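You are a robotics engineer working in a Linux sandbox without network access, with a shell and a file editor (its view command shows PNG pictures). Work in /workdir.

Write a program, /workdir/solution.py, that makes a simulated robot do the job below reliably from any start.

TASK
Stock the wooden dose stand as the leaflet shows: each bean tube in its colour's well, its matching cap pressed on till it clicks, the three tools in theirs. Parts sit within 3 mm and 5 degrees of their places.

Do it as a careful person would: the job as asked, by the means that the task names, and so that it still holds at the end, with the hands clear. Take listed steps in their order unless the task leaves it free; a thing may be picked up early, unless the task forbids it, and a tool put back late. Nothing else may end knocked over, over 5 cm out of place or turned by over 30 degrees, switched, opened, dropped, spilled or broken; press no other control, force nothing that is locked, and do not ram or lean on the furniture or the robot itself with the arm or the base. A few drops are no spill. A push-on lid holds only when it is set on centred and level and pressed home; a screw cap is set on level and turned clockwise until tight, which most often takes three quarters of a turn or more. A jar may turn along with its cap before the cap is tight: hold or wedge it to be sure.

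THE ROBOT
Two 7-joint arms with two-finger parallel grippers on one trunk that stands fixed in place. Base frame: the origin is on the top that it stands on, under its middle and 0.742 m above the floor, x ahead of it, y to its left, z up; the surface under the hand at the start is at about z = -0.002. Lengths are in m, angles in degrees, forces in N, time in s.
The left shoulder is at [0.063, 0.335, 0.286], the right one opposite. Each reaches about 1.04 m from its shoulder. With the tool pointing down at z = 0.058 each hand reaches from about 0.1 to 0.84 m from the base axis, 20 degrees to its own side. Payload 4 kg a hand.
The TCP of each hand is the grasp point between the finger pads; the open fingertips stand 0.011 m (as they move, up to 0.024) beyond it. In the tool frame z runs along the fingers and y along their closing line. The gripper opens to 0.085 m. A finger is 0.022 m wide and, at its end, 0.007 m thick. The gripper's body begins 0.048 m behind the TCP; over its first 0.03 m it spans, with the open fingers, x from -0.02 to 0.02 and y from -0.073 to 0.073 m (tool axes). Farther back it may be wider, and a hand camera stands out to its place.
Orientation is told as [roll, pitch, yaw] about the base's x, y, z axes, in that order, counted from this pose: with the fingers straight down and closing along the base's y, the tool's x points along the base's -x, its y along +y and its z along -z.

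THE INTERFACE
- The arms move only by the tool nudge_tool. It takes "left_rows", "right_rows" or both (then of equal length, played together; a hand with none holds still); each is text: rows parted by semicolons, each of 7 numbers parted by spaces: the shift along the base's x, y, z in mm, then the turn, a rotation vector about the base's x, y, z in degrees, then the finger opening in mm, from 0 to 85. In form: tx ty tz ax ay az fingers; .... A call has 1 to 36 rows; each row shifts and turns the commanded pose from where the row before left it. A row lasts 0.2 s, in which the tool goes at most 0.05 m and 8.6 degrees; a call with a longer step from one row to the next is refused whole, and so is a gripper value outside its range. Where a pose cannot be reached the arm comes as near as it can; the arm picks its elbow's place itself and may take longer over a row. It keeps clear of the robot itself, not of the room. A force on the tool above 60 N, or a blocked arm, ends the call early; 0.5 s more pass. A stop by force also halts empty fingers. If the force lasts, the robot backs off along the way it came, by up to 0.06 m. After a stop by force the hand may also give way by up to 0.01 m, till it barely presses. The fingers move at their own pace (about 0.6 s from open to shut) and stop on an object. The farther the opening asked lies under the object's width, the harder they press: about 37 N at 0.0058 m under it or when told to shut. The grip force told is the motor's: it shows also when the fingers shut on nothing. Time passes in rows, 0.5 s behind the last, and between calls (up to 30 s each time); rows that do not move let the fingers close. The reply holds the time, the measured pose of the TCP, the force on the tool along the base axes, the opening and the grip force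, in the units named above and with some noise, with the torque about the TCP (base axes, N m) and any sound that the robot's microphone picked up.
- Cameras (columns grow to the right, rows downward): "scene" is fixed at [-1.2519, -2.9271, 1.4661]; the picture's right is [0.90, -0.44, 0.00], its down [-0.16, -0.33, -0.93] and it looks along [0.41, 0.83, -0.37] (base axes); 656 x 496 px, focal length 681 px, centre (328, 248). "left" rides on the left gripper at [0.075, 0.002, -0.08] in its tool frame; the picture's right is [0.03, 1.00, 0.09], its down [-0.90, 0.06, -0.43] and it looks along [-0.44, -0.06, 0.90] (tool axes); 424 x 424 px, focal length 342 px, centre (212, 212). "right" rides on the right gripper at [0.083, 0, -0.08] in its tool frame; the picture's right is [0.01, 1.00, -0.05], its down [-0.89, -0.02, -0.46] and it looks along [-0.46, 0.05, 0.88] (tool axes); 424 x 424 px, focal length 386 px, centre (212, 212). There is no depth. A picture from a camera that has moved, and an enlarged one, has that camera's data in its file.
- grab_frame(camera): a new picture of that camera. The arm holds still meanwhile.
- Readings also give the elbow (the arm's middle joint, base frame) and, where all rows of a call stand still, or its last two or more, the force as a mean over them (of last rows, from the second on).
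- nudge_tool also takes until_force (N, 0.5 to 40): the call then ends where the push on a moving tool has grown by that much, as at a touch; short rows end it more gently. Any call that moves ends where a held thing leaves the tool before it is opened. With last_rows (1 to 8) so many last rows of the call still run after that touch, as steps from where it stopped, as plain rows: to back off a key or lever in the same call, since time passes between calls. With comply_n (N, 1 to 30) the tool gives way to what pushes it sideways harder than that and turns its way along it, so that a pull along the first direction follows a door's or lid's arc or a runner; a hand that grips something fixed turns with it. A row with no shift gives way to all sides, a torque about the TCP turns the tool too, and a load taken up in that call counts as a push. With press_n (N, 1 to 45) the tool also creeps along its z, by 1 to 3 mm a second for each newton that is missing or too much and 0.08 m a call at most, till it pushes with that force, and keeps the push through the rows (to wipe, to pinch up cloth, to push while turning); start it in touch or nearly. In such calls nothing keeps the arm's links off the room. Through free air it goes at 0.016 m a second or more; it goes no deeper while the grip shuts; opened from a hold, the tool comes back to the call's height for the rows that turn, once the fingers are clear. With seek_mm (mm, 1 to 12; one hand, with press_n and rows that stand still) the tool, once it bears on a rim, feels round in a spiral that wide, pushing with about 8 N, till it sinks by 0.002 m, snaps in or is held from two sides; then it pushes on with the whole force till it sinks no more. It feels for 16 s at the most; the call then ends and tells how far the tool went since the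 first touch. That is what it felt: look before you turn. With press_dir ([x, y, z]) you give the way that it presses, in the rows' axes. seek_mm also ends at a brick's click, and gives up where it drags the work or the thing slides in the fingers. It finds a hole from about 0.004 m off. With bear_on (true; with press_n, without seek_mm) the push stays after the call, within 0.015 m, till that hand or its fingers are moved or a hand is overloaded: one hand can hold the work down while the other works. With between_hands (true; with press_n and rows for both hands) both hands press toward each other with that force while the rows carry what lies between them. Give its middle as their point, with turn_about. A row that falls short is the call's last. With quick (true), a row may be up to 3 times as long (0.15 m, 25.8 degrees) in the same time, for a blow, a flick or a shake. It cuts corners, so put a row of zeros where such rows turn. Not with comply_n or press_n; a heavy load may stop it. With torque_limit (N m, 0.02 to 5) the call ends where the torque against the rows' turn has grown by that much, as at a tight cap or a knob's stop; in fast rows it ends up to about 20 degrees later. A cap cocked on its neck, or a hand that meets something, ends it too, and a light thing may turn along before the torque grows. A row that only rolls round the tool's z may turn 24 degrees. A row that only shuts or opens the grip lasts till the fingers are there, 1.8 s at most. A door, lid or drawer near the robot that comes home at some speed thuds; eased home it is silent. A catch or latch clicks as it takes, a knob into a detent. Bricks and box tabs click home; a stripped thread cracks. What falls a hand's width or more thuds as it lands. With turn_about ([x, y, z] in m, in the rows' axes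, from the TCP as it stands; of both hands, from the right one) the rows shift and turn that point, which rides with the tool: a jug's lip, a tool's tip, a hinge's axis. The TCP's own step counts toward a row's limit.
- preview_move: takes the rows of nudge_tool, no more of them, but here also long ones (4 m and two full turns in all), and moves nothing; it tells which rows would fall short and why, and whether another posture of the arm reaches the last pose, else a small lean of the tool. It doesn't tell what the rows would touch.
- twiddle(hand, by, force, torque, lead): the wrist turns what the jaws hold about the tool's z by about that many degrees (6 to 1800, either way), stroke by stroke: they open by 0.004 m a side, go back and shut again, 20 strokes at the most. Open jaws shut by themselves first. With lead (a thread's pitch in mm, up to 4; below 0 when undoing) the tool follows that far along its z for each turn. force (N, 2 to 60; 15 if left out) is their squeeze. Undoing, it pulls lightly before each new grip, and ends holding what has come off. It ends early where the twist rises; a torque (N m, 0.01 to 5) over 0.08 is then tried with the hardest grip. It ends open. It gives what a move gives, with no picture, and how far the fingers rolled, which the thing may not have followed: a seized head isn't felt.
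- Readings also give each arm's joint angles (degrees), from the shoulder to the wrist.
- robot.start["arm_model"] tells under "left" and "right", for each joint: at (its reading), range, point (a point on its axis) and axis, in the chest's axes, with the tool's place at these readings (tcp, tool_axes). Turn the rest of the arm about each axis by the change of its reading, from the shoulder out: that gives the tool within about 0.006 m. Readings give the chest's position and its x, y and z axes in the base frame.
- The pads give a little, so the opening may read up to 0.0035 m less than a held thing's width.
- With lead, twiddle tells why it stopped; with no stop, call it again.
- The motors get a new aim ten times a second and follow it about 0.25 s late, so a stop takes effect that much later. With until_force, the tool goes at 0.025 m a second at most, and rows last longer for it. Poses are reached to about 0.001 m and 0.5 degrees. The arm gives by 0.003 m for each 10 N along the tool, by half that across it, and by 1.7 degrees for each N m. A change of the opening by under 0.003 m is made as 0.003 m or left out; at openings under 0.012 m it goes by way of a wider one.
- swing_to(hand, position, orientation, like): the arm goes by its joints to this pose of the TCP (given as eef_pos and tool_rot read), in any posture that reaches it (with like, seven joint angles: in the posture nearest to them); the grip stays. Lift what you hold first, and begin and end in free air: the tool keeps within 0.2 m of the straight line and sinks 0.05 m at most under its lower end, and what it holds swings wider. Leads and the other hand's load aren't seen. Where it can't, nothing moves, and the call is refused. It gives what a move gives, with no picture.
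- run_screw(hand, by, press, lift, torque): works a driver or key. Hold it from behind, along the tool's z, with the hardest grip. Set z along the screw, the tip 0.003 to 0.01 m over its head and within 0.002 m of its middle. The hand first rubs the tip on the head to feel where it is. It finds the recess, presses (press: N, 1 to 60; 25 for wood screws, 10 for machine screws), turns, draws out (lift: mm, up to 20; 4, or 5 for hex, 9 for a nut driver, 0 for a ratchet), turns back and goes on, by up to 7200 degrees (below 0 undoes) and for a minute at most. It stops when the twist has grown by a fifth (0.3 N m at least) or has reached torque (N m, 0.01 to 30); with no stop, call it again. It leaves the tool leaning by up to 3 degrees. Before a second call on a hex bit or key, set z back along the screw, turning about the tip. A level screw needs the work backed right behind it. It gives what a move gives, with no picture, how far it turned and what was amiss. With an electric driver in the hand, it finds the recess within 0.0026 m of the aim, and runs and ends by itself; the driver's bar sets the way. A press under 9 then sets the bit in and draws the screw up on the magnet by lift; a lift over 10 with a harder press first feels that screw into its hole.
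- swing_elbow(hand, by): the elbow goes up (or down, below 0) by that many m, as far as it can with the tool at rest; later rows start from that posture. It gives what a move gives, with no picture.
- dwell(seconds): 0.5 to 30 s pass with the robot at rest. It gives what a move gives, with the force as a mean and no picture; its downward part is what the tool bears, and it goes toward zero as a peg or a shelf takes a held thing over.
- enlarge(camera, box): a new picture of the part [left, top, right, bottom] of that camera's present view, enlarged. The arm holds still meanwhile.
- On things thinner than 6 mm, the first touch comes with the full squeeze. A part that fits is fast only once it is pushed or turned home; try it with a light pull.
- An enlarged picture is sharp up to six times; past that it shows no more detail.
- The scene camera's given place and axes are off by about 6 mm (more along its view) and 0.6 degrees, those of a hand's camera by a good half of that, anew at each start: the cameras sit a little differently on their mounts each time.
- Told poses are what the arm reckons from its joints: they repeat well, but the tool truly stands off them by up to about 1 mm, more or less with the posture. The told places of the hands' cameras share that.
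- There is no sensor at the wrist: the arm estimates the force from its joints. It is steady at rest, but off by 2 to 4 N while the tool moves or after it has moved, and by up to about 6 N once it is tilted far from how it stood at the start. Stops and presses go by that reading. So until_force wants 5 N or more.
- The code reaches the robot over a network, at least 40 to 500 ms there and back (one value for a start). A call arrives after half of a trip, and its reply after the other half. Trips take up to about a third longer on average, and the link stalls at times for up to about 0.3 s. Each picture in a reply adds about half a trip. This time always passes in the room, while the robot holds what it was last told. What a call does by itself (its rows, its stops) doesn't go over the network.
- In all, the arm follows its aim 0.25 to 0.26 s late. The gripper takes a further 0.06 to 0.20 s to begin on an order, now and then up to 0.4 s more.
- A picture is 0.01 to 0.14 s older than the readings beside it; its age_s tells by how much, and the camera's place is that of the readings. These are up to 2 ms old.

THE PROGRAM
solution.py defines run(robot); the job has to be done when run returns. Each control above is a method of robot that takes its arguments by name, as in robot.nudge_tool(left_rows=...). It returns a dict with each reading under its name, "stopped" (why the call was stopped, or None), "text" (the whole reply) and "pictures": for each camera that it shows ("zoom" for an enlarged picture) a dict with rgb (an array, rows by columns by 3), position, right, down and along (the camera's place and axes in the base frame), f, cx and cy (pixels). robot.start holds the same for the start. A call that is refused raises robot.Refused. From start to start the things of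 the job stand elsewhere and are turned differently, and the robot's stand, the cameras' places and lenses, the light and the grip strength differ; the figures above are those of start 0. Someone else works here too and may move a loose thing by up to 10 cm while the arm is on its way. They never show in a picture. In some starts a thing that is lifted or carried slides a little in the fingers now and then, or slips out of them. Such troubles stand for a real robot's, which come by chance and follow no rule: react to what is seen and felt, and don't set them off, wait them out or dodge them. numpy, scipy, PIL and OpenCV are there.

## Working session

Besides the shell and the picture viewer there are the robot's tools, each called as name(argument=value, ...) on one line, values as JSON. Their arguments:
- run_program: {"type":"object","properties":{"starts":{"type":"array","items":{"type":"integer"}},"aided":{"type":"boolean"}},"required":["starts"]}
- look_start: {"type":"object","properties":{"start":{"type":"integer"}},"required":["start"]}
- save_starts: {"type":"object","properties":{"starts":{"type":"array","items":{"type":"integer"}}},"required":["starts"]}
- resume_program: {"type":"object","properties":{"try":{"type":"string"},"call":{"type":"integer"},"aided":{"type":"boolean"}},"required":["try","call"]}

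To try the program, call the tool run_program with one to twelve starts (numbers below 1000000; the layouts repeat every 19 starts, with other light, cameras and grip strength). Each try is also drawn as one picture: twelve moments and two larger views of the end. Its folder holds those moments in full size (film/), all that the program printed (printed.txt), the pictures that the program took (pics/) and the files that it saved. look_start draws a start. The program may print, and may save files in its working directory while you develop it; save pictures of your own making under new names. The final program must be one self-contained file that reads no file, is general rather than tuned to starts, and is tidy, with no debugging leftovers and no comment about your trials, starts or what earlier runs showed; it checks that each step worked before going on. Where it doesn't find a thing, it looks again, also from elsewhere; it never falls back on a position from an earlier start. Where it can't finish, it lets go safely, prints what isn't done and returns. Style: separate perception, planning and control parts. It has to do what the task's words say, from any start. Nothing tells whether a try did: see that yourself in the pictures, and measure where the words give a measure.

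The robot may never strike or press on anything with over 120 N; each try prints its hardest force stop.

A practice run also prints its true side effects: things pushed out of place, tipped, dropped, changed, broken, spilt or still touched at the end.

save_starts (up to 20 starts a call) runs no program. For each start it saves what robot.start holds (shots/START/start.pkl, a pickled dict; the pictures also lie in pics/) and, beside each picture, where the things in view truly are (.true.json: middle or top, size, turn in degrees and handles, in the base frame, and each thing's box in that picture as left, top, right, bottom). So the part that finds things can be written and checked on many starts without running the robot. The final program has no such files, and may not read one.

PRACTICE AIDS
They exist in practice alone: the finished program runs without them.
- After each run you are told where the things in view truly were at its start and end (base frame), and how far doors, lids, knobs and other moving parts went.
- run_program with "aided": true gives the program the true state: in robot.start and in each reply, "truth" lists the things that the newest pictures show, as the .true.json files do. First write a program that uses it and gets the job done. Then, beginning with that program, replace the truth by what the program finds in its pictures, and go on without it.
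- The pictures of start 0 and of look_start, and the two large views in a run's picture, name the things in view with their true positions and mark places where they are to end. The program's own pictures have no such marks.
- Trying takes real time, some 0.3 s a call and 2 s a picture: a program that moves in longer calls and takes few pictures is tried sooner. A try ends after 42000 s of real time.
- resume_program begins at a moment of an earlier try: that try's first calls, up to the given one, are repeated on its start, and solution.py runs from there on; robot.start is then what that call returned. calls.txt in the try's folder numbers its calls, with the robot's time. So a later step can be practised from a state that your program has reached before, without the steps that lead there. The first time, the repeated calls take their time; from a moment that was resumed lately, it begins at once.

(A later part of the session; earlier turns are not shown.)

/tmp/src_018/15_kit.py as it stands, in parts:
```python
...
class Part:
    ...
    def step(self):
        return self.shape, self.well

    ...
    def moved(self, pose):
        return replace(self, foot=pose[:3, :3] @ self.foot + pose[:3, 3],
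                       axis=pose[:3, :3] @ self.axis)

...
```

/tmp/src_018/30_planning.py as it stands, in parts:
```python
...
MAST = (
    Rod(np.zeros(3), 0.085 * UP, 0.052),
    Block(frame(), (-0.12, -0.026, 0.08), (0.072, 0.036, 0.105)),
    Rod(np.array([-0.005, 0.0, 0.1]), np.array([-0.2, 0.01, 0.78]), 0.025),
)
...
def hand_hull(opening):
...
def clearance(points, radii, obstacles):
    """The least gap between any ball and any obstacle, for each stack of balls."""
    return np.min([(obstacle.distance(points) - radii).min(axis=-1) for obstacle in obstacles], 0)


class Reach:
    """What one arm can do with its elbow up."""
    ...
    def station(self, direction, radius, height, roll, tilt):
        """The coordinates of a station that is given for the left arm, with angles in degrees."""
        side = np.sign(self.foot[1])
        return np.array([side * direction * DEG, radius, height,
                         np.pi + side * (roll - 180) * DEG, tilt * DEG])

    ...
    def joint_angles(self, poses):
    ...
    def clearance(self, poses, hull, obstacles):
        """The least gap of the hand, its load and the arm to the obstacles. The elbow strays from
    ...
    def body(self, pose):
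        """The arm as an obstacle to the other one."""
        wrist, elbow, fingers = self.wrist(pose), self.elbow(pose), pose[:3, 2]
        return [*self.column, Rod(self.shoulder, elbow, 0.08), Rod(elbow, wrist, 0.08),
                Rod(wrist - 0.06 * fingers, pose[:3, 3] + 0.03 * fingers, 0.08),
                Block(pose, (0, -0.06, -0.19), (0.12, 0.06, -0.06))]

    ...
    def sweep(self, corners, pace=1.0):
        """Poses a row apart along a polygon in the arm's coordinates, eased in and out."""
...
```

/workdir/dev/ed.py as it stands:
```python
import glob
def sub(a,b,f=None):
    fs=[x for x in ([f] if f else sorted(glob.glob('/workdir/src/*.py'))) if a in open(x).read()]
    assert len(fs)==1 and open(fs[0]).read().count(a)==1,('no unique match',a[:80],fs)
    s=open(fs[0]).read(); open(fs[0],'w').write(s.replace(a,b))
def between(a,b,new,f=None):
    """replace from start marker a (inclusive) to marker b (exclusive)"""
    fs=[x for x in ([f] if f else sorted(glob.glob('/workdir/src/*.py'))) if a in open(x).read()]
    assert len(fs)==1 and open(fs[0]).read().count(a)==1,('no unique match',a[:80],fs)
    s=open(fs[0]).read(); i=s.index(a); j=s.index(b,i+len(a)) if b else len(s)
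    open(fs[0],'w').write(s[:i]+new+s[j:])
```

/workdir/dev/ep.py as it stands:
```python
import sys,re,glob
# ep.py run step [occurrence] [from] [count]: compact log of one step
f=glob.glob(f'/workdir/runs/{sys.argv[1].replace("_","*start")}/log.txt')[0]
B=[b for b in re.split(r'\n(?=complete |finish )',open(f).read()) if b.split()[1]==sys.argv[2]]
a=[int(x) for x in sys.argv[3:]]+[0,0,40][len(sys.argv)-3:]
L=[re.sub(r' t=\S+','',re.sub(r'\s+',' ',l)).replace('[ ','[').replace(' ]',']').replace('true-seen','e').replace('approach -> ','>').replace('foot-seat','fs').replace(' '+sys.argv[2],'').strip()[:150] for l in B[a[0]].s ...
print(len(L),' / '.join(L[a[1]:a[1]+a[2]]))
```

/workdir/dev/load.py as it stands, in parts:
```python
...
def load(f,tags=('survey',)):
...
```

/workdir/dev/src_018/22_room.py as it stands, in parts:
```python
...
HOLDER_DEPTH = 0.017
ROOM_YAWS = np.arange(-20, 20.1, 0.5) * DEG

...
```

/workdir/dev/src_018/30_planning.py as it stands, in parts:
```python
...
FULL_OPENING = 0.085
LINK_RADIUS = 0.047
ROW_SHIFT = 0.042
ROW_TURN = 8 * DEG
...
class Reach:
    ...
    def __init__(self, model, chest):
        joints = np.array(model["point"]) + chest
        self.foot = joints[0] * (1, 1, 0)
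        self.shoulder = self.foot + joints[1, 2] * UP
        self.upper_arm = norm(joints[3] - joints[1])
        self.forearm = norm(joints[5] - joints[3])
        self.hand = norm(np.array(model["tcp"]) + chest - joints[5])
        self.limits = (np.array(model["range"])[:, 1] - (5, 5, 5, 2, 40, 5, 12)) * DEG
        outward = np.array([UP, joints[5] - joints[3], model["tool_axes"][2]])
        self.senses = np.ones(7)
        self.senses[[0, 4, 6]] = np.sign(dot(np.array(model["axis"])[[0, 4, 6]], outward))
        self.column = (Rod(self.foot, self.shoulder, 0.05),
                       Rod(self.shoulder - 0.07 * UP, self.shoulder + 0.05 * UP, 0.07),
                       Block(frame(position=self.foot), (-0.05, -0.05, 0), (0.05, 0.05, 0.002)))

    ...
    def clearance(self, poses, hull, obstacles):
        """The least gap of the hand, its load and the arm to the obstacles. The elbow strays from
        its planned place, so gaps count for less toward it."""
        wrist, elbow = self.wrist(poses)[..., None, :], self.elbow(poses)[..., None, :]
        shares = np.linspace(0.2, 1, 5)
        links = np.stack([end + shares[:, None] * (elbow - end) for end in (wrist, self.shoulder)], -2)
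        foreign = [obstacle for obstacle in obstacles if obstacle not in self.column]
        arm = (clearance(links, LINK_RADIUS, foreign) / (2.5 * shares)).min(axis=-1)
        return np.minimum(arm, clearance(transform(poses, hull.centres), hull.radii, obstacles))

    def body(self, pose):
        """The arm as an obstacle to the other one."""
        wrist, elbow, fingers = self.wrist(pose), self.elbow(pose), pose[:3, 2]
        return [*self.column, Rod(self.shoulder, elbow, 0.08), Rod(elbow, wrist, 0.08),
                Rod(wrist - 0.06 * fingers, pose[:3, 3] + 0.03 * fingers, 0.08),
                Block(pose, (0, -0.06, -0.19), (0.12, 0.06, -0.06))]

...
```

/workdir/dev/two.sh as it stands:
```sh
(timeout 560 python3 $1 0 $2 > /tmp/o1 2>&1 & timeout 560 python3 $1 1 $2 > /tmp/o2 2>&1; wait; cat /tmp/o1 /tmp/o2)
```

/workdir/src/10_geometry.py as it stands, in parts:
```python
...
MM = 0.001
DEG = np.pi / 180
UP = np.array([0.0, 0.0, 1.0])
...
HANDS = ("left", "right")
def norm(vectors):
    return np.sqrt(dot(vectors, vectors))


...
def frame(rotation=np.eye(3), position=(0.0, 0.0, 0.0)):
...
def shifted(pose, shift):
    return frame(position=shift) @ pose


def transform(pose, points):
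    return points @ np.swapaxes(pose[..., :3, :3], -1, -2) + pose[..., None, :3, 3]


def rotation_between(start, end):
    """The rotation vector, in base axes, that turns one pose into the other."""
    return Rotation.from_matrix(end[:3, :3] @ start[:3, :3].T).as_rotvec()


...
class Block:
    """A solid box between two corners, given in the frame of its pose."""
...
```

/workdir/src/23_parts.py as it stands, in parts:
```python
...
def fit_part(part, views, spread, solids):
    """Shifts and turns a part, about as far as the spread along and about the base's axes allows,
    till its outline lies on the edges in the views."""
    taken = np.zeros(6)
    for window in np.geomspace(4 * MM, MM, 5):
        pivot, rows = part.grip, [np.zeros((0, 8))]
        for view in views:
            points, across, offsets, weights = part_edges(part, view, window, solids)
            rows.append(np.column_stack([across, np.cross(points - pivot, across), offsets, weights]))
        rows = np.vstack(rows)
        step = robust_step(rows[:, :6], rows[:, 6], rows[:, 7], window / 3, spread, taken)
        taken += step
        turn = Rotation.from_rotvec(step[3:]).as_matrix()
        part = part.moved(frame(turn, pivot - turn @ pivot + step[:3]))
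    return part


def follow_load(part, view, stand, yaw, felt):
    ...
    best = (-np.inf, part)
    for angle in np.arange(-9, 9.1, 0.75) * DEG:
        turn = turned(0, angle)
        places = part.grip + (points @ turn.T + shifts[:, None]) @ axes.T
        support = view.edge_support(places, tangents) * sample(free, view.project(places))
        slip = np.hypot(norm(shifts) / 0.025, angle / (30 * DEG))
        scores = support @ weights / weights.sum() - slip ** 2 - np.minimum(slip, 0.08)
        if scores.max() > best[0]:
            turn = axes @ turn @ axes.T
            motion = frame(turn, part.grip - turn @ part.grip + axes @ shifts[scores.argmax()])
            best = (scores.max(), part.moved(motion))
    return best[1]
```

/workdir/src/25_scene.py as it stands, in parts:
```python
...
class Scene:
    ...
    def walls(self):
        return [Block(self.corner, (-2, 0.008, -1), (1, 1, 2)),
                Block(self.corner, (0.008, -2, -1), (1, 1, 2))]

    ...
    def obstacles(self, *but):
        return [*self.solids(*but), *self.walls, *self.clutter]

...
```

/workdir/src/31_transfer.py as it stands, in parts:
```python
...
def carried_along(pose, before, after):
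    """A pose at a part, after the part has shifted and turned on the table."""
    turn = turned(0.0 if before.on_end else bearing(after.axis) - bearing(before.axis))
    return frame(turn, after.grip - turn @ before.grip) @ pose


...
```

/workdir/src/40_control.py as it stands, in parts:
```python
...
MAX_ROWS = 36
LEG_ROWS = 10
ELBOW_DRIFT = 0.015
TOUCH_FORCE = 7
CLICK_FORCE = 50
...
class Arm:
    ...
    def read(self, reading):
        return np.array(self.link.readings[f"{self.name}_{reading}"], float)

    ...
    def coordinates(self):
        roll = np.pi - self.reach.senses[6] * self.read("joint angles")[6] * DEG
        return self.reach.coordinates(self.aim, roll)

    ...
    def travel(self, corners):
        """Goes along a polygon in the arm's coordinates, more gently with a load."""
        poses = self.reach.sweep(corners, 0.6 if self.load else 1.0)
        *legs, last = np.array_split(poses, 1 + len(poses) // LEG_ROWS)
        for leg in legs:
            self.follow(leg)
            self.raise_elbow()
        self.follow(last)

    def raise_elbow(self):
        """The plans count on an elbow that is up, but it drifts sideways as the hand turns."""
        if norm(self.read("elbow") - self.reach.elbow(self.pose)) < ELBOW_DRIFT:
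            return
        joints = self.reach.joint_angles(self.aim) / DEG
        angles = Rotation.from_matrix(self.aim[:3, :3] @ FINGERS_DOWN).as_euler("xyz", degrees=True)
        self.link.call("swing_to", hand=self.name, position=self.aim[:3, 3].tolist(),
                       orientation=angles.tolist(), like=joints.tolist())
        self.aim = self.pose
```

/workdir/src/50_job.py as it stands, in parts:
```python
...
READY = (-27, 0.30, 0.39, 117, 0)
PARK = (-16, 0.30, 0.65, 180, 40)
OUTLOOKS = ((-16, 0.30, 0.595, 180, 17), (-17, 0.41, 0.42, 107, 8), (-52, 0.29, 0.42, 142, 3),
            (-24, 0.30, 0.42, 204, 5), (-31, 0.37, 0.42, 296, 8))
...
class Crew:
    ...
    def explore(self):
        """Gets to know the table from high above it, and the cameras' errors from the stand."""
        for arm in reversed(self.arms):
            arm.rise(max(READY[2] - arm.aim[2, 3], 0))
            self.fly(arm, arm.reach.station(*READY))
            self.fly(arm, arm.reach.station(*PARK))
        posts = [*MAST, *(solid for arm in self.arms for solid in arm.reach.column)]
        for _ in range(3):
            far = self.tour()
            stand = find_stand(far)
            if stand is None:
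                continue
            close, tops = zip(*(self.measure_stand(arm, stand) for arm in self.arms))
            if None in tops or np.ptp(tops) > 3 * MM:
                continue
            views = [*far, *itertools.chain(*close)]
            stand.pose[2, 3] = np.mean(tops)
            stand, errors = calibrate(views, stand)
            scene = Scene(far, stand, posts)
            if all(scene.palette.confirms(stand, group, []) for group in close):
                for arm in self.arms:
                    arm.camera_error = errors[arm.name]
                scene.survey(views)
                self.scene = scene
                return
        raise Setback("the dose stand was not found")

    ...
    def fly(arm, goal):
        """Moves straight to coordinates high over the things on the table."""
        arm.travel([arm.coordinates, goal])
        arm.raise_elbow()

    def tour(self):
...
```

View /workdir/dev/s.png

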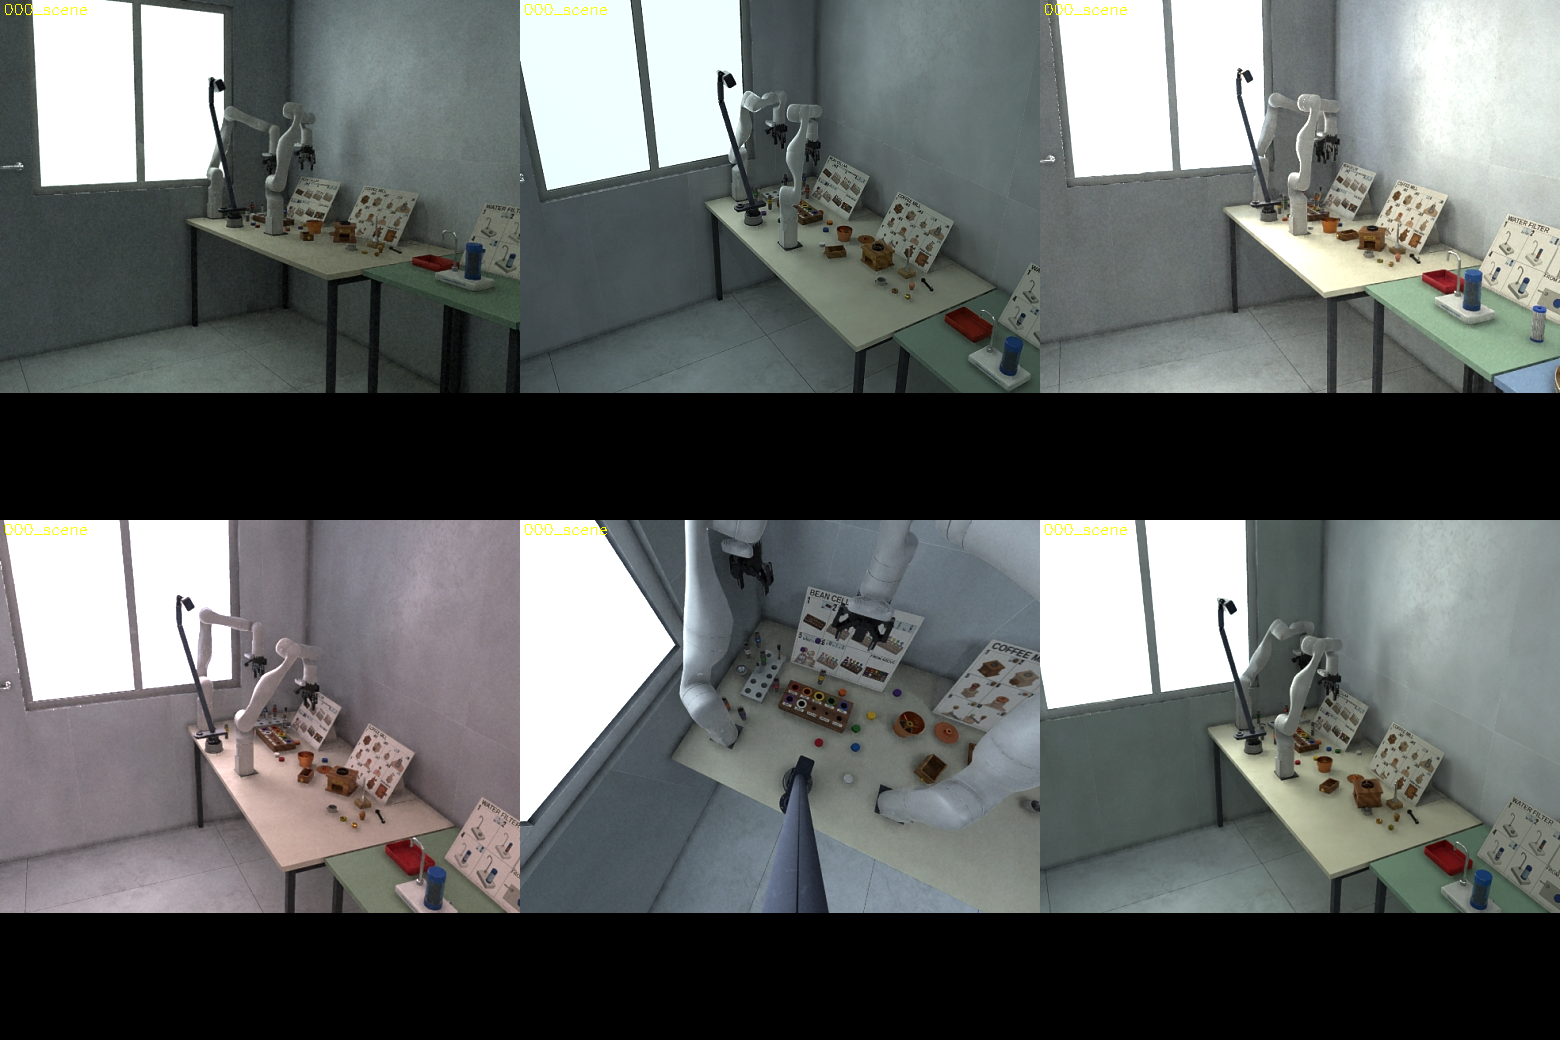

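```bash
cd /workdir && rm -rf dev/src_019 && cp -r src dev/src_019 && cat > /tmp/e.py <<'E'
exec(open('/workdir/dev/ed.py').read())
sub('''def transform(pose, points):''','''def pivoted(turn, pivot, shift=0.0):
    """The motion that turns about a point and then shifts."""
    return frame(turn, pivot - turn @ pivot + shift)


def transform(pose, points):''')
sub('''        turn = Rotation.from_rotvec(step[3:]).as_matrix()
        part = part.moved(frame(turn, pivot - turn @ pivot + step[:3]))
''','''        part = part.moved(pivoted(Rotation.from_rotvec(step[3:]).as_matrix(), pivot, step[:3]))
''')
sub('''            turn = axes @ turn @ axes.T
            motion = frame(turn, part.grip - turn @ part.grip + axes @ shifts[scores.argmax()])
''','''            motion = pivoted(axes @ turn @ axes.T, part.grip, axes @ shifts[scores.argmax()])
''')
sub('''    return frame(turn, after.grip - turn @ before.grip) @ pose''','''    return pivoted(turn, before.grip, after.grip - before.grip) @ pose''')
sub('''LINK_RADIUS = 0.047
''','''ELBOW_DRIFT = 0.02
# Places along the arm's two links toward the elbow, and the room that each needs as the elbow drifts.
LINK_SHARES = np.linspace(0.2, 1, 5)
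LINK_RADII = np.array([0.047, 0.047, 0.05, 0.065, 0.08]) + ELBOW_DRIFT * LINK_SHARES
''')
between('''        joints = np.array(model["point"]) + chest''','''        self.foot = joints[0]''','''        joints = np.array(model["point"]) + chest
        self.joints = list(zip(joints, np.array(model["axis"]), np.array(model["at"]) * DEG))
        self.tool = frame(np.array(model["tool_axes"]).T, model["tcp"] + chest)
''')
sub('''norm(np.array(model["tcp"]) + chest - joints[5])''','''norm(self.tool[:3, 3] - joints[5])''')
between('''        """The least gap of the hand, its load and the arm to the obstacles. The elbow''','''    def body(self, pose):''','''        """The least gap of the hand, its load and the arm to the obstacles."""
        wrist, elbow = self.wrist(poses)[..., None, :], self.elbow(poses)[..., None, :]
        foreign = [obstacle for obstacle in obstacles if obstacle not in self.column]
        links = [clearance(end + LINK_SHARES[:, None] * (elbow - end), LINK_RADII, foreign)
                 for end in (wrist, self.shoulder)]
        return np.min([*links, clearance(transform(poses, hull.centres), hull.radii, obstacles)], 0)

    def posture(self, angles):
        """The joints' places and axes, and the tool's pose, at these joint angles."""
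        chain, points, axes = frame(), [], []
        for (point, axis, start), angle in zip(self.joints, angles):
            points.append(chain[:3] @ np.r_[point, 1])
            axes.append(chain[:3, :3] @ axis)
            chain = chain @ pivoted(Rotation.from_rotvec(axis * (angle - start)).as_matrix(), point)
        return np.array(points), np.array(axes), chain @ self.tool

    def steady_count(self, angles, poses):
        """How many of the poses the arm passes before its elbow has drifted too far sideways; on its
        own it turns the joints as little as it can."""
        for count, pose in enumerate(poses):
            for _ in range(3):
                points, axes, tool = self.posture(angles)
                jacobian = np.hstack([np.cross(axes, tool[:3, 3] - points), axes]).T
                miss = np.r_[pose[:3, 3] - tool[:3, 3], rotation_between(tool, pose)]
                angles = angles + np.linalg.pinv(jacobian) @ miss
            if norm(points[3] - self.elbow(pose)) > ELBOW_DRIFT:
                return count
        return len(poses)

''')
sub('''LEG_ROWS = 10
ELBOW_DRIFT = 0.015
''','')
between('''        """Goes along a polygon in the arm's coordinates, more gently''','''        joints = self.reach.joint_angles(self.aim)''','''        """Goes along a polygon in the arm's coordinates with the elbow up, more gently with a load."""
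        poses, least = self.reach.sweep(corners, 0.6 if self.load else 1.0), 0
        while True:
            count = max(self.reach.steady_count(self.read("joint angles") * DEG, poses), least)
            self.follow(poses[:count])
            poses, least = poses[count:], 1
            if not len(poses):
                break
            self.raise_elbow()

    def raise_elbow(self):
''')
sub('''        arm.travel([arm.coordinates, goal])
        arm.raise_elbow()
''','''        arm.travel([arm.coordinates, goal])
''')
sub('''        return [Block(self.corner, (-2, 0.008, -1), (1, 1, 2)),
                Block(self.corner, (0.008, -2, -1), (1, 1, 2))]''','''        return [Block(self.corner, low, high) for low, high in WALLS]''')
sub('''ROOM_YAWS = ''','''# From the table's far left corner: the far wall, and the left one beside, under and behind its window.
WALLS = (((0.008, -2, -1), (1, 1, 2)), ((-0.5, 0.008, -1), (1, 1, 2)),
         ((-2, 0.008, -1), (1, 1, 0.42)), ((-2, 0.06, -1), (1, 1, 2)))
ROOM_YAWS = ''')
E
python3 /tmp/e.py; cat > dev/explore_t.py <<'E'
exec(open('/workdir/dev/load.py').read())
# simulated explore on start poses: number of swings, elbow's largest y, tool deviation in swings
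for n in range(int(sys.argv[1]),19,2):
    st=pickle.load(open(f'/workdir/shots/{n}/start.pkl','rb')); out=[]
    for h in HANDS:
        R=Reach(st['arm_model'][h],np.array(st['chest position'])); q=np.array(st[h+'_joint angles'])*DEG; q0=q.copy(); aim=R.posture(q)[2]; sw=[]; ymax=[]; rows=0
        def follow(P):
            global q,aim
            for G in P:
                for _ in range(3):
                    p,a,T=R.posture(q); q=q+np.linalg.pinv(np.hstack([np.cross(a,T[:3,3]-p),a]).T)@np.r_[G[:3,3]-T[:3,3],rotation_between(T,G)]
                aim=G; ymax[-1]=max(ymax[-1],abs(p[3,1]))
        ymax.append(0); follow([shifted(aim,z*UP) for z in np.linspace(0,max(0.39-aim[2,3],0),6)])
        for s in (READY,PARK,*OUTLOOKS,PARK):
            ymax.append(0); P=R.sweep([R.coordinates(aim,np.pi-R.senses[6]*q[6]),R.station(*s)]); least=0; rows+=len(P)
            while 1:
                c=max(R.steady_count(q,P),least); follow(P[:c]); P=P[c:]; least=1
                if not len(P): break
                a=q; q=R.joint_angles(aim); follow([aim]); Q=[R.posture(x) for x in np.linspace(a,q,11)]
                ymax[-1]=max(ymax[-1],*(abs(x[0][3,1]) for x in Q)); sw.append((int(np.abs(q-a).max()/DEG),int(max(norm(x[2][:3,3]-aim[:3,3]) for x in Q)/MM)))
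        out.append(f'{h[0]} {(q0/DEG).round()[:3]} rows {rows} sw {len(sw)} {[s for s in sw if s[0]>40]} y {np.round(ymax[:3],2)} {max(ymax[3:]):.2f}')
    print(n,' | '.join(out))
E
sh dev/two.sh dev/explore_t.py
```

```text
0 l [32. -9. 10.] rows 89 sw 0 [] y [0.37 0.37 0.34] 0.35 | r [35. 17. -9.] rows 89 sw 0 [] y [0.27 0.34 0.34] 0.35
2 l [-97. -26. -67.] rows 155 sw 1 [(324, 38)] y [0.15 0.34 0.34] 0.35 | r [45. 20. -0.] rows 89 sw 0 [] y [0.24 0.34 0.34] 0.35
4 l [30. 26. 59.] rows 111 sw 3 [(60, 15)] y [0.25 0.35 0.34] 0.35 | r [47. 20.  1.] rows 89 sw 0 [] y [0.23 0.35 0.35] 0.35
6 l [18. 33. 55.] rows 111 sw 5 [(55, 15)] y [0.28 0.38 0.34] 0.35 | r [36. 19. -9.] rows 89 sw 0 [] y [0.26 0.34 0.34] 0.35
8 l [38. 33. 58.] rows 111 sw 4 [(339, 17), (357, 0)] y [0.22 0.34 0.34] 0.35 | r [ 34.  15. -10.] rows 89 sw 0 [] y [0.28 0.34 0.34] 0.35
10 l [ 57. -14.  31.] rows 89 sw 2 [] y [0.43 0.43 0.34] 0.35 | r [48. 21.  2.] rows 89 sw 0 [] y [0.23 0.35 0.35] 0.35
12 l [  3.  18. -28.] rows 89 sw 1 [] y [0.33 0.34 0.34] 0.35 | r [ -7.  16. -40.] rows 89 sw 1 [] y [0.35 0.35 0.34] 0.35
14 l [ -6.   6. -22.] rows 89 sw 1 [] y [0.34 0.34 0.34] 0.35 | r [-12.  33. -48.] rows 89 sw 1 [(49, 12)] y [0.38 0.37 0.34] 0.35
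16 l [-95. -20. -76.] rows 155 sw 1 [(331, 41)] y [0.18 0.34 0.34] 0.35 | r [37. 17. -7.] rows 89 sw 0 [] y [0.26 0.34 0.34] 0.35
18 l [-94. -24. -63.] rows 111 sw 1 [(91, 32)] y [0.16 0.35 0.34] 0.35 | r [46. 20.  0.] rows 89 sw 0 [] y [0.23 0.34 0.34] 0.35
1 l [-44.  19. -63.] rows 89 sw 1 [(63, 14)] y [0.43 0.42 0.34] 0.35 | r [ 11.  24. -30.] rows 89 sw 1 [] y [0.31 0.34 0.34] 0.35
3 l [-98. -28. -59.] rows 111 sw 1 [(92, 34)] y [0.14 0.35 0.34] 0.35 | r [43. 20. -2.] rows 89 sw 0 [] y [0.25 0.34 0.34] 0.35
5 l [-128.  -46.  -75.] rows 155 sw 2 [(312, 150)] y [0.11 0.34 0.34] 0.35 | r [42. 19. -4.] rows 89 sw 0 [] y [0.25 0.34 0.34] 0.35
7 l [-23.  27. -52.] rows 89 sw 1 [(53, 12)] y [0.41 0.4  0.34] 0.35 | r [ -4.  20. -40.] rows 89 sw 1 [(41, 6)] y [0.35 0.35 0.34] 0.35
9 l [38. 32. 73.] rows 111 sw 3 [(74, 27)] y [0.22 0.35 0.34] 0.35 | r [ 15.  24. -27.] rows 89 sw 1 [] y [0.29 0.34 0.34] 0.35
11 l [ 55.  42. 115.] rows 111 sw 2 [(116, 68)] y [0.12 0.34 0.34] 0.35 | r [ 16.  22. -22.] rows 89 sw 1 [] y [0.29 0.34 0.34] 0.35
13 l [ -7.  24. -30.] rows 89 sw 1 [] y [0.36 0.35 0.34] 0.35 | r [ -4.  19. -41.] rows 89 sw 1 [(41, 6)] y [0.35 0.34 0.34] 0.35
15 l [ -8.  18. -22.] rows 89 sw 1 [] y [0.35 0.35 0.34] 0.35 | r [ 24.  12. -19.] rows 89 sw 1 [] y [0.3  0.34 0.34] 0.35
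17 l [-11.  11. -36.] rows 89 sw 1 [] y [0.35 0.35 0.34] 0.35 | r [ 26.  13. -16.] rows 89 sw 1 [] y [0.3  0.34 0.34] 0.35
```

```bash
cd /workdir && cat > /tmp/x.py <<'E'
exec(open('/workdir/dev/load.py').read())
for n in range(19):
    st=pickle.load(open(f'/workdir/shots/{n}/start.pkl','rb')); h='left'
    R=Reach(st['arm_model'][h],np.array(st['chest position'])); q=np.array(st[h+'_joint angles'])*DEG; aim=R.posture(q)[2]
    for G in [shifted(aim,z*UP) for z in np.linspace(0,max(0.39-aim[2,3],0),6)]:
        for _ in range(3):
            p,a,T=R.posture(q); q=q+np.linalg.pinv(np.hstack([np.cross(a,T[:3,3]-p),a]).T)@np.r_[G[:3,3]-T[:3,3],rotation_between(T,G)]
    q1=R.joint_angles(G); Q=[R.posture(x) for x in np.linspace(q,q1,21)]; T=np.array([x[2] for x in Q]); H=transform(T,hand_hull(0.085).centres); J=np.array([x[0] for x in Q])
    print(n,G[:3,3].round(2),(q/DEG).round(),(q1/DEG).round(),'hand',H.min((0,1)).round(2),H.max((0,1))[:2].round(2),'mast %.2f'%min(clearance(H,0,MAST).min(),clearance(J,0,MAST).min()))
print(st['arm_model']['left']['range'])
E
python3 /tmp/x.py
```

```text
0 [0.29 0.24 0.39] [ 33. -10.   9. 100.   2.  90. 156.] [ 21. -10.   0. 100.  -0.  90. 159.] hand [0.18 0.17 0.38] [0.34 0.31] mast 0.29
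1 [0.44 0.32 0.39] [-44.  18. -63.  80.  16.  92. 162.] [  2.   9.   0.  81.   0.  90. 178.] hand [0.33 0.24 0.36] [0.5  0.39] mast 0.29
2 [0.33 0.32 0.39] [ -95.  -24.  -61.   95.  -21.   96. -147.] [  3.  -6.   0.  97.   0.  89. 178.] hand [0.22 0.22 0.38] [0.41 0.43] mast 0.23
3 [0.3  0.34 0.39] [ -96.  -27.  -53.   99.  -21.   98. -137.] [  -3.  -10.    0.  100.   -0.   90. -176.] hand [0.17 0.27 0.38] [0.36 0.42] mast 0.21
4 [0.5  0.39 0.39] [  29.   24.   60.   70.  -21.   96. -153.] [  -7.   18.    0.   69.    0.   93. -173.] hand [0.4  0.31 0.36] [0.56 0.46] mast 0.29
5 [0.44 0.32 0.39] [-129.  -41.  -72.   80.  -42.  109. -134.] [  2.   9.   0.  81.  -0.  90. 178.] hand [0.26 0.22 0.38] [0.5  0.41] mast 0.22
6 [0.54 0.45 0.39] [  14.   31.   56.   59.  -26.  101. -147.] [ -14.   26.    0.   58.   -0.   96. -167.] hand [0.44 0.37 0.36] [0.6  0.52] mast 0.29
7 [0.48 0.25 0.39] [-22.  24. -54.  71.  19.  94. 152.] [ 11.  16.   0.  72.  -0.  92. 169.] hand [0.38 0.17 0.37] [0.54 0.32] mast 0.29
8 [0.54 0.31 0.39] [  35.   29.   60.   64.  -25.   99. -162.] [  3.  23.   0.  63.   0.  94. 177.] hand [0.43 0.2  0.36] [0.65 0.42] mast 0.29
9 [0.5  0.38 0.39] [  36.   29.   74.   71.  -28.   99. -148.] [  -6.   18.    0.   70.   -0.   92. -174.] hand [0.4  0.3  0.35] [0.56 0.46] mast 0.29
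10 [0.27 0.27 0.39] [ 57. -17.  27. 103.   8.  92. 149.] [ 17. -13.   0. 103.   0.  91. 162.] hand [0.16 0.19 0.38] [0.32 0.34] mast 0.29
11 [0.4  0.37 0.39] [  55.   38.  116.   89.  -36.  107. -124.] [  -6.    4.    0.   87.   -0.   89. -174.] hand [0.29 0.29 0.31] [0.47 0.48] mast 0.29
12 [0.43 0.17 0.39] [  3.  14. -29.  76.   7.  91. 149.] [ 24.  12.   0.  77.  -0.  91. 156.] hand [0.32 0.09 0.38] [0.48 0.24] mast 0.29
13 [0.49 0.23 0.39] [ -6.  21. -31.  69.  11.  93. 158.] [ 13.  18.   0.  69.  -0.  92. 167.] hand [0.39 0.15 0.38] [0.55 0.3 ] mast 0.29
14 [0.39 0.25 0.39] [ -7.   4. -22.  88.   1.  89. 165.] [ 14.   3.   0.  88.  -0.  89. 166.] hand [0.28 0.18 0.38] [0.44 0.32] mast 0.29
15 [0.47 0.27 0.39] [ -8.  15. -22.  75.   6.  91. 167.] [  8.  14.   0.  75.   0.  91. 172.] hand [0.37 0.2  0.38] [0.53 0.34] mast 0.29
16 [0.36 0.29 0.39] [ -95.  -19.  -74.   91.  -19.   94. -160.] [  8.  -2.   0.  93.  -0.  89. 172.] hand [0.24 0.19 0.38] [0.44 0.4 ] mast 0.25
17 [0.41 0.21 0.39] [-11.  10. -36.  82.   6.  90. 155.] [ 19.   7.   0.  83.   0.  89. 161.] hand [0.3  0.14 0.38] [0.46 0.28] mast 0.29
18 [0.32 0.33 0.39] [ -92.  -23.  -57.   97.  -20.   96. -145.] [  -0.   -8.    0.   98.    0.   89. -180.] hand [0.18 0.26 0.38] [0.37 0.41] mast 0.23
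[[-175.0, 175.0], [-126.0, 126.0], [-175.0, 175.0], [2.0, 145.0], [-175.0, 175.0], [-117.0, 117.0], [-175.0, 175.0]]
```

```bash
cd /workdir && python3 - <<'E'
s=open('dev/explore_t.py').read()
s=s.replace("c=max(R.steady_count(q,P),least);","c=len(P) if s is READY else max(R.steady_count(q,P),least);")
s=s.replace("                if not len(P): break\n","                if s is READY: q0=q.copy()\n                if not len(P): break\n").replace("{(q0/DEG).round()[:3]}","{(q0/DEG).round()[[0,1,2,6]]}")
open('dev/explore_t.py','w').write(s)
E
sh dev/two.sh dev/explore_t.py
```

```text
0 l [27. -2.  1. 63.] rows 89 sw 0 [] y [0.37 0.37 0.34] 0.35 | r [30. -2.  3. 63.] rows 89 sw 0 [] y [0.27 0.34 0.34] 0.35
2 l [-35.  -1. -59.  66.] rows 111 sw 1 [(59, 3)] y [0.15 0.33 0.34] 0.35 | r [41. -2. 13. 63.] rows 89 sw 0 [] y [0.24 0.34 0.34] 0.35
4 l [44. -3. 17. 62.] rows 111 sw 0 [] y [0.25 0.35 0.35] 0.35 | r [43. -2. 15. 62.] rows 89 sw 0 [] y [0.23 0.35 0.35] 0.35
6 l [36. -2.  9. 63.] rows 111 sw 0 [] y [0.28 0.34 0.34] 0.35 | r [31. -2.  4. 63.] rows 89 sw 0 [] y [0.26 0.34 0.34] 0.35
8 l [45. -3. 18. 62.] rows 111 sw 0 [] y [0.22 0.35 0.35] 0.35 | r [29. -2.  2. 63.] rows 89 sw 0 [] y [0.28 0.34 0.34] 0.35
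10 l [46. -3. 18. 62.] rows 89 sw 0 [] y [0.43 0.43 0.35] 0.35 | r [43. -2. 16. 62.] rows 89 sw 0 [] y [0.23 0.35 0.35] 0.35
12 l [  5.  -1. -21.  64.] rows 89 sw 1 [] y [0.33 0.34 0.34] 0.35 | r [ -6.  -1. -31.  65.] rows 89 sw 1 [] y [0.35 0.35 0.34] 0.35
14 l [  0.  -1. -25.  64.] rows 89 sw 1 [] y [0.34 0.34 0.34] 0.35 | r [-13.  -1. -38.  65.] rows 89 sw 1 [] y [0.38 0.37 0.34] 0.35
16 l [-48.  -2. -71.  67.] rows 111 sw 1 [(72, 4)] y [0.18 0.32 0.34] 0.35 | r [32. -2.  5. 63.] rows 89 sw 0 [] y [0.26 0.34 0.34] 0.35
18 l [-31.  -1. -56.  66.] rows 111 sw 1 [(55, 3)] y [0.16 0.33 0.35] 0.35 | r [42. -2. 14. 63.] rows 89 sw 0 [] y [0.23 0.34 0.34] 0.35
1 l [-30.  -1. -55.  66.] rows 89 sw 1 [(54, 3)] y [0.43 0.42 0.35] 0.35 | r [  8.  -2. -18.  64.] rows 89 sw 1 [] y [0.31 0.34 0.34] 0.35
3 l [-30.  -1. -55.  66.] rows 111 sw 1 [(54, 3)] y [0.14 0.33 0.35] 0.35 | r [38. -2. 11. 63.] rows 89 sw 0 [] y [0.25 0.34 0.34] 0.35
5 l [ -97.    1. -122.   65.] rows 111 sw 1 [(123, 5)] y [0.11 0.33 0.34] 0.35 | r [37. -2. 10. 63.] rows 89 sw 0 [] y [0.25 0.34 0.34] 0.35
7 l [-18.  -1. -43.  65.] rows 89 sw 1 [(41, 2)] y [0.41 0.4  0.34] 0.35 | r [ -5.  -1. -31.  65.] rows 89 sw 1 [] y [0.35 0.34 0.34] 0.35
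9 l [57. -3. 29. 61.] rows 111 sw 1 [] y [0.22 0.35 0.35] 0.35 | r [ 12.  -2. -15.  64.] rows 89 sw 1 [] y [0.29 0.34 0.34] 0.35
11 l [139.   8. 124.  76.] rows 111 sw 1 [(124, 24)] y [0.12 0.28 0.34] 0.35 | r [ 16.  -2. -11.  64.] rows 89 sw 1 [] y [0.29 0.34 0.34] 0.35
13 l [  2.  -1. -24.  64.] rows 89 sw 1 [] y [0.36 0.35 0.34] 0.35 | r [ -5.  -1. -31.  65.] rows 89 sw 1 [] y [0.35 0.34 0.34] 0.35
15 l [  5.  -1. -20.  64.] rows 89 sw 1 [] y [0.35 0.35 0.34] 0.35 | r [19. -2. -8. 64.] rows 89 sw 0 [] y [0.3  0.34 0.34] 0.35
17 l [ -6.  -1. -32.  65.] rows 89 sw 1 [] y [0.35 0.35 0.34] 0.35 | r [21. -2. -5. 64.] rows 89 sw 0 [] y [0.3  0.34 0.34] 0.35
```

```bash
cd /workdir && cat > /tmp/e.py <<'E'
exec(open('/workdir/dev/ed.py').read())
sub('''            self.fly(arm, arm.reach.station(*READY))
''','''            arm.follow(arm.reach.sweep([arm.coordinates, arm.reach.station(*READY)]))
''')
E
python3 /tmp/e.py; sh dev/two.sh dev/plan2.py
```

```text
/009_0.pkl
  total 15
009_12.pkl
  total 18
009_16.pkl
   tube 3 [0.21 0.36] R m 0.37 [-228.  -12.] set 1.26 2 4 2.9+0.3s
  total 17
/009_5.pkl
  total 12
/013_0.pkl
  total 13
014_21.pkl
  total 19
014_32.pkl
  total 12
014_34.pkl
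  total 16
009_11.pkl
  total 15
009_14.pkl
  total 16
/009_4.pkl
  total 12
/009_6.pkl
  total 11
014_20.pkl
  total 12
014_28.pkl
  total 16
014_33.pkl
  total 15
```

```bash
cd /workdir && cat dev/restsim.py
(sh dev/two.sh dev/restsim.py > /tmp/rs.txt 2>&1 &) ; python3 dev/ep.py 019_52 tube1 0 0 60; echo; python3 dev/ep.py 019_49 cap3 0 0 60
```

```text
exec(open('/workdir/dev/load.py').read())
import collections
names=sorted(os.path.basename(f)[:-4] for f in glob.glob('/workdir/dev/cache/*.pkl'))
def case(seed):
    rng=np.random.default_rng(seed); S=cached(names[seed%len(names)]); k=rng.integers(17); st=STEPS[k]
    for s in STEPS[:k]: S.parts[s]=S.stand.seat(*s)
    p=S.parts.pop(st); seat=S.stand.seat(*st); sh=st[0]; obs=S.obstacles()
    gap=lambda q:clearance(np.vstack([part_hull(q).centres,q.middle]),0,obs)
    while 1:
        m=p.foot+(seat.foot-p.foot)*max(rng.uniform(-0.3,1),0)+rng.normal(0,0.04,3); m[2]=S.floor
        for b in S.supports:
            if b.distance(m+0.005*UP)<0: m[2]=b.pose[2,3]
        att=rng.choice(['up','down','lie']) if sh is CAP else rng.choice(['down','lie','lie']) if sh is FUNNEL else 'lie'
        sl=lying_slope(sh); yaw=rng.uniform(0,7)
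        ax={'up':UP,'down':-UP,'lie':turned(yaw,np.pi/2-sl)[:,2]}[att]
        q=replace(p,axis=ax,foot=m-ax*sh.height/2*p.scale); q=replace(q,foot=q.foot+(m[2]+0.0003-part_hull(q).centres[:,2].min())*UP)
        if gap(q)<0 or m[0]<0: continue
        if att=='lie' and sh is not FUNNEL:
            for _ in range(int(rng.exponential(0.02 if sh is BRUSH else 0.07)/0.002)):
                r=replace(q,foot=q.foot+0.002*heading(yaw+np.pi/2))
                if gap(r)<0 or r.middle[0]<0 or (m[2]>S.floor and clearance((r.middle*(1,1,0)+(m[2]-0.002)*UP)[None],0,S.supports)>0): break
                q=r
        S.parts[st]=q
        return S,q,seat,att,m[2]>S.floor
def first(S,q,seat,plan):
    opts=sorted([(c.merit,i,n,c) for i in (0,1) for n,c in enumerate(plan(planner_of(S,i,q.step),q,seat))],key=lambda o:-o[0])
    return opts[0] if opts else None
if __name__=='__main__':
    C=collections.Counter(); t0=time.time(); seeds=[int(x) for x in sys.argv[2].split(',')] if len(sys.argv)>2 else range(2000)
    for seed in seeds[int(sys.argv[1])::2]:
        if time.time()-t0>400: break
        S,q,seat,att,on=case(seed); o=first(S,q,seat,Planner.picks); kind='pick'
        if not o: o=first(S,q,seat,Planner.drags); kind='drag'
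        if not o:
            loose=[s for s,n in S.parts.items() if s!=q.step and not S.is_seated(s) and q.rod.distance(part_hull(n).centres).min()<0.06]
            for s in loose: S.parts.pop(s)
            o=loose and (first(S,q,seat,Planner.picks) or first(S,q,seat,Planner.drags)); kind='clear' if o else 'NONE'
        C[q.shape.name,kind]+=1
        if not o:
            obs=S.obstacles(q.step); g=[b.distance(part_hull(q).centres).min() for b in obs]; j=int(np.argmin(g))
            nm='stand' if j==0 else 'holder' if j==1 else 'leaflet' if obs[j] in S.leaflets else 'post' if obs[j] in S.posts else type(obs[j]).__name__
            print(seed,q.shape.name,att,'on' if on else '',q.middle.round(2),'yaw %.0f'%(bearing(q.axis)/DEG),nm,'%.0f'%(g[j]/MM),flush=True)
    print(sorted(C.items()))
43 complete / fetch / >left [84. -0.] m1.29 o0.046 / follow v22-22 True 1.21 moved [-0.9 0.3 -0.] e [0.8 0.2 -0.3] tilt 0 / follow v23-23 True 1.19 moved [-0.1 -0. -0.] e [0.9 0.3 -0.3] tilt 0 / insert / >left [90. -0.] m1.27 o0.036 / stand v24-24 False moved 0.0 / stand v25-28 False moved 0.0 / stand v25-28 True moved 134.5 / sight v28 SLID [4.1 0. 4.] 2.2deg e [4. -8.9 -23.2] tilt 22 fs [-124. -128.1 185.5] / >left [-114. 2.] m1.24 o0.036 / feel True off [-0.5 -1.5 14.7] / follow v29-29 False -0.00 moved [0. 0. 0.] e [5.3 18. 18.8] tilt 25 / orange tube: it is not seen in its seat / examine v30-33 True 0.70@[0.522 0.001 0.097] ax[-0.14 -0.47 -0.87] e [-3.2 -8.6 -16.1] tilt 25 / fetch / >left [74. -24.] m-0.77 o0.046 / follow v34-34 True 0.68 moved [-0.3 0.1 -0.] e [-2.9 -8.7 -16.] tilt 25 [-0.136 -0.468 -0.873] / follow v35-35 False 0.25 moved [0. 0. 0.] e [-2.9 -8.7 -16.] tilt 25 [-0.136 -0.468 -0.873] / orange tube: it is not where it was / examine v36-39 True 0.69@[0.521 -0. 0.099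] ax[-0.1 -0.4 -0.91] e [-2.5 -7.6 -17.9] tilt 25 / fetch / >left [76. -36.] m-0.62 o0.046 / follow v40-40 True 0.67 moved [0.1 0.3 -0.] e [-2.5 -7.8 -17.9] tilt 25 [-0.113 -0.401 -0.909] / follow v41-41 True 0.72 moved [-0.6 0. 0.] e [-1.9 -7.9 -17.9] tilt 25 [-0.114 -0.4 -0.909] / insert / > / lay_over / >left [66. 30.] m2.10 o0.036 / feel True off [1.4 0.1 12.9] / examine v42-45 True 1.13@[0.187 -0.442 0.01] ax[0.42 0.91 0.01] e [-0.8 0.2 1.5] tilt 90 / fetch / >left [65. 36.] m0.78 o0.046 / follow v46-46 True 1.12 moved [-1.1 0.2 -0.] e [0.2 -0. 1.5] tilt 90 [0.414 0.91 0.005] / follow v47-47 True 1.18 moved [0. 0.1 -0.1] e [0.2 -0.1 1.6] tilt 90 [0.416 0.909 0.005] / insert / >left [66. -54.] m1.24 o0.036 / stand v48-48 True moved 1.7 / sight v48 SLID [5.2 0. -0.7] 1.5deg e [-1.3 -2.6 -0.1] tilt 4 fs [3.7 0.4 39.9] / >left [66. -52.] m1.25 o0.036 / feel True off [0.3 0.4 7.7] / follow v49-49 True 0.88 moved [-0.4 -0.1 -0.] e [0.6 0.3 -0.2] tilt 0

66 complete / fetch / >left [48. -0.] m1.28 o0.052 / follow v70-70 True 1.02 moved [-0.8 -0.6 -0.2] e [1. 0.1 -0.3] tilt 0 / follow v71-71 True 0.95 moved [0. -0.2 -0.2] e [1. 0.3 -0.1] tilt 0 / insert / DEVDROP@[0.351 -0.002 0.129] ax[-0. -0. 1.] / green cap: dev drop / search / find v72-75 0.99@[0.3 -0.057 0.043] ax[-0.01 -0. 1.] e [2.1 0.1 0.8] tilt 180 0s / examine v76-79 True 1.05@[0.302 -0.058 0.043] ax[0. 0.01 -1.] e [0.1 0.6 0.7] tilt 180 / fetch / >left [-156. 45.] m-1.64 o0.052 / follow v80-80 True 1.05 moved [0.7 1.2 0.] e [-0.6 -0.6 0.7] tilt 180 [0. 0.005 -1.] / follow v81-81 True 1.04 moved [-0. -0.1 0.] e [-0.6 -0.6 0.7] tilt 180 [0. 0.005 -1.] / insert / > / lay_over / >left [-6. -45.] m2.04 o0.042 / feel True off [-0.6 0.5 14.7] / examine v82-85 True 1.00@[0.192 -0.191 0.008] ax[-1. 0.07 -0.] e [0.1 -1.5 1.9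] tilt 90 / fetch / >left [-4. -45.] m0.75 o0.052 / follow v86-86 True 1.10 moved [1.3 -0.3 0.4] e [-1.2 -1.2 1.5] tilt 90 [-0.987 0.162 -0.004] / follow v87-87 False 1.10 moved [0. 0. 0.] e [-1.2 -1.2 1.5] tilt 90 [-0.987 0.162 -0.004] / green cap: it is not where it was / examine v88-91 True 0.98@[0.192 -0.191 0.008] ax[-1. 0.08 0.] e [-0.2 -1.3 2.] tilt 90 / fetch / >left [-4. -45.] m0.68 o0.052 / follow v92-92 True 1.10 moved [0.7 -0.3 0.3] e [-0.9 -0.9 1.7] tilt 90 [-0.996 0.087 0.001] / follow v93-93 False 1.12 moved [0. 0. 0.] e [-0.9 -0.9 1.7] tilt 90 [-0.996 0.087 0.001] / green cap: it is not where it was / examine v94-97 True 0.99@[0.192 -0.191 0.008] ax[-1. 0.08 0.] e [-0.1 -1.4 2.1] tilt 90 / fetch / >left [-5. -45.] m1.08 o0.052 / follow v98-98 True 1.07 moved [1.4 -0.1 0.4] e [-1.5 -1.3 1.7] tilt 90 [-0.983 0.185 0.001] / follow v99-99 False 1.07 moved [0. 0. 0.] e [-1.5 -1.3 1.7] tilt 90 [-0.983 0.185 0.001] / green cap: it is not where it was / examine v100-103 True 0.98@[0.192 -0.191 0.008] ax[-1. 0.08 0.] e [-0.1 -1.4 2.2] tilt 90 / fetch / >left [-4. -45.] m1.08 o0.052 / follow v104-104 True 1.10 moved [1.3 -0.7 0.3] e [-1.4 -0.7 1.9] tilt 90 [-0.999 0.054 -0.001] / follow v105-105 False 1.08 moved [0. 0. 0.] e [-1.4 -0.7 1.9] tilt 90 [-0.999 0.054 -0.001] / green cap: it is not where it was / examine v106-109 True 0.98@[0.192 -0.191 0.008] ax[-1. 0.07 -0.] e [-0.1 -1.4 2.2] tilt 90 / fetch / >left [-4. -45.] m1.03 o0.052 / follow v110-110 True 1.08 moved [1.6 -0. 0.4] e [-1.7 -1.3 1.7] tilt 90 [-0.984 0.176 -0.001] / follow v111-111 False 1.05 moved [0. 0. 0.] e [-1.7 -1.3 1.7] tilt 90 [-0.984 0.176 -0.001] / green cap: it is not where it was / examine v112-115 True 0.99@[0.192 -0.191 0.008] ax[1. -0.08 0.] e [0. -1.3 2.] tilt 90 / fetch / >right [-185.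 -45.] m1.12 o0.052 / follow v116-116 True 1.06 moved [-1. 0.1 -0.3] e [1. -1.4 2.3] tilt 90 [0.995 -0.103 -0.001] / follow v117-117 True 0.96 moved [1.2 -1.1 0.4] e [-0.2 -0.4 2.] tilt 90 [0.999 -0.045 0.] / insert / >right [-84. 45.] m1.21 o0.042 / stand v118-118 True moved 3.9 / sight v118 adj [-0.8 -0. 0.] 0.0deg e [-1.2 -2.4 1.3] tilt 2 fs [0.8 -3.9 22.] / >right [-84. 45.] m1.19 o0.042
```

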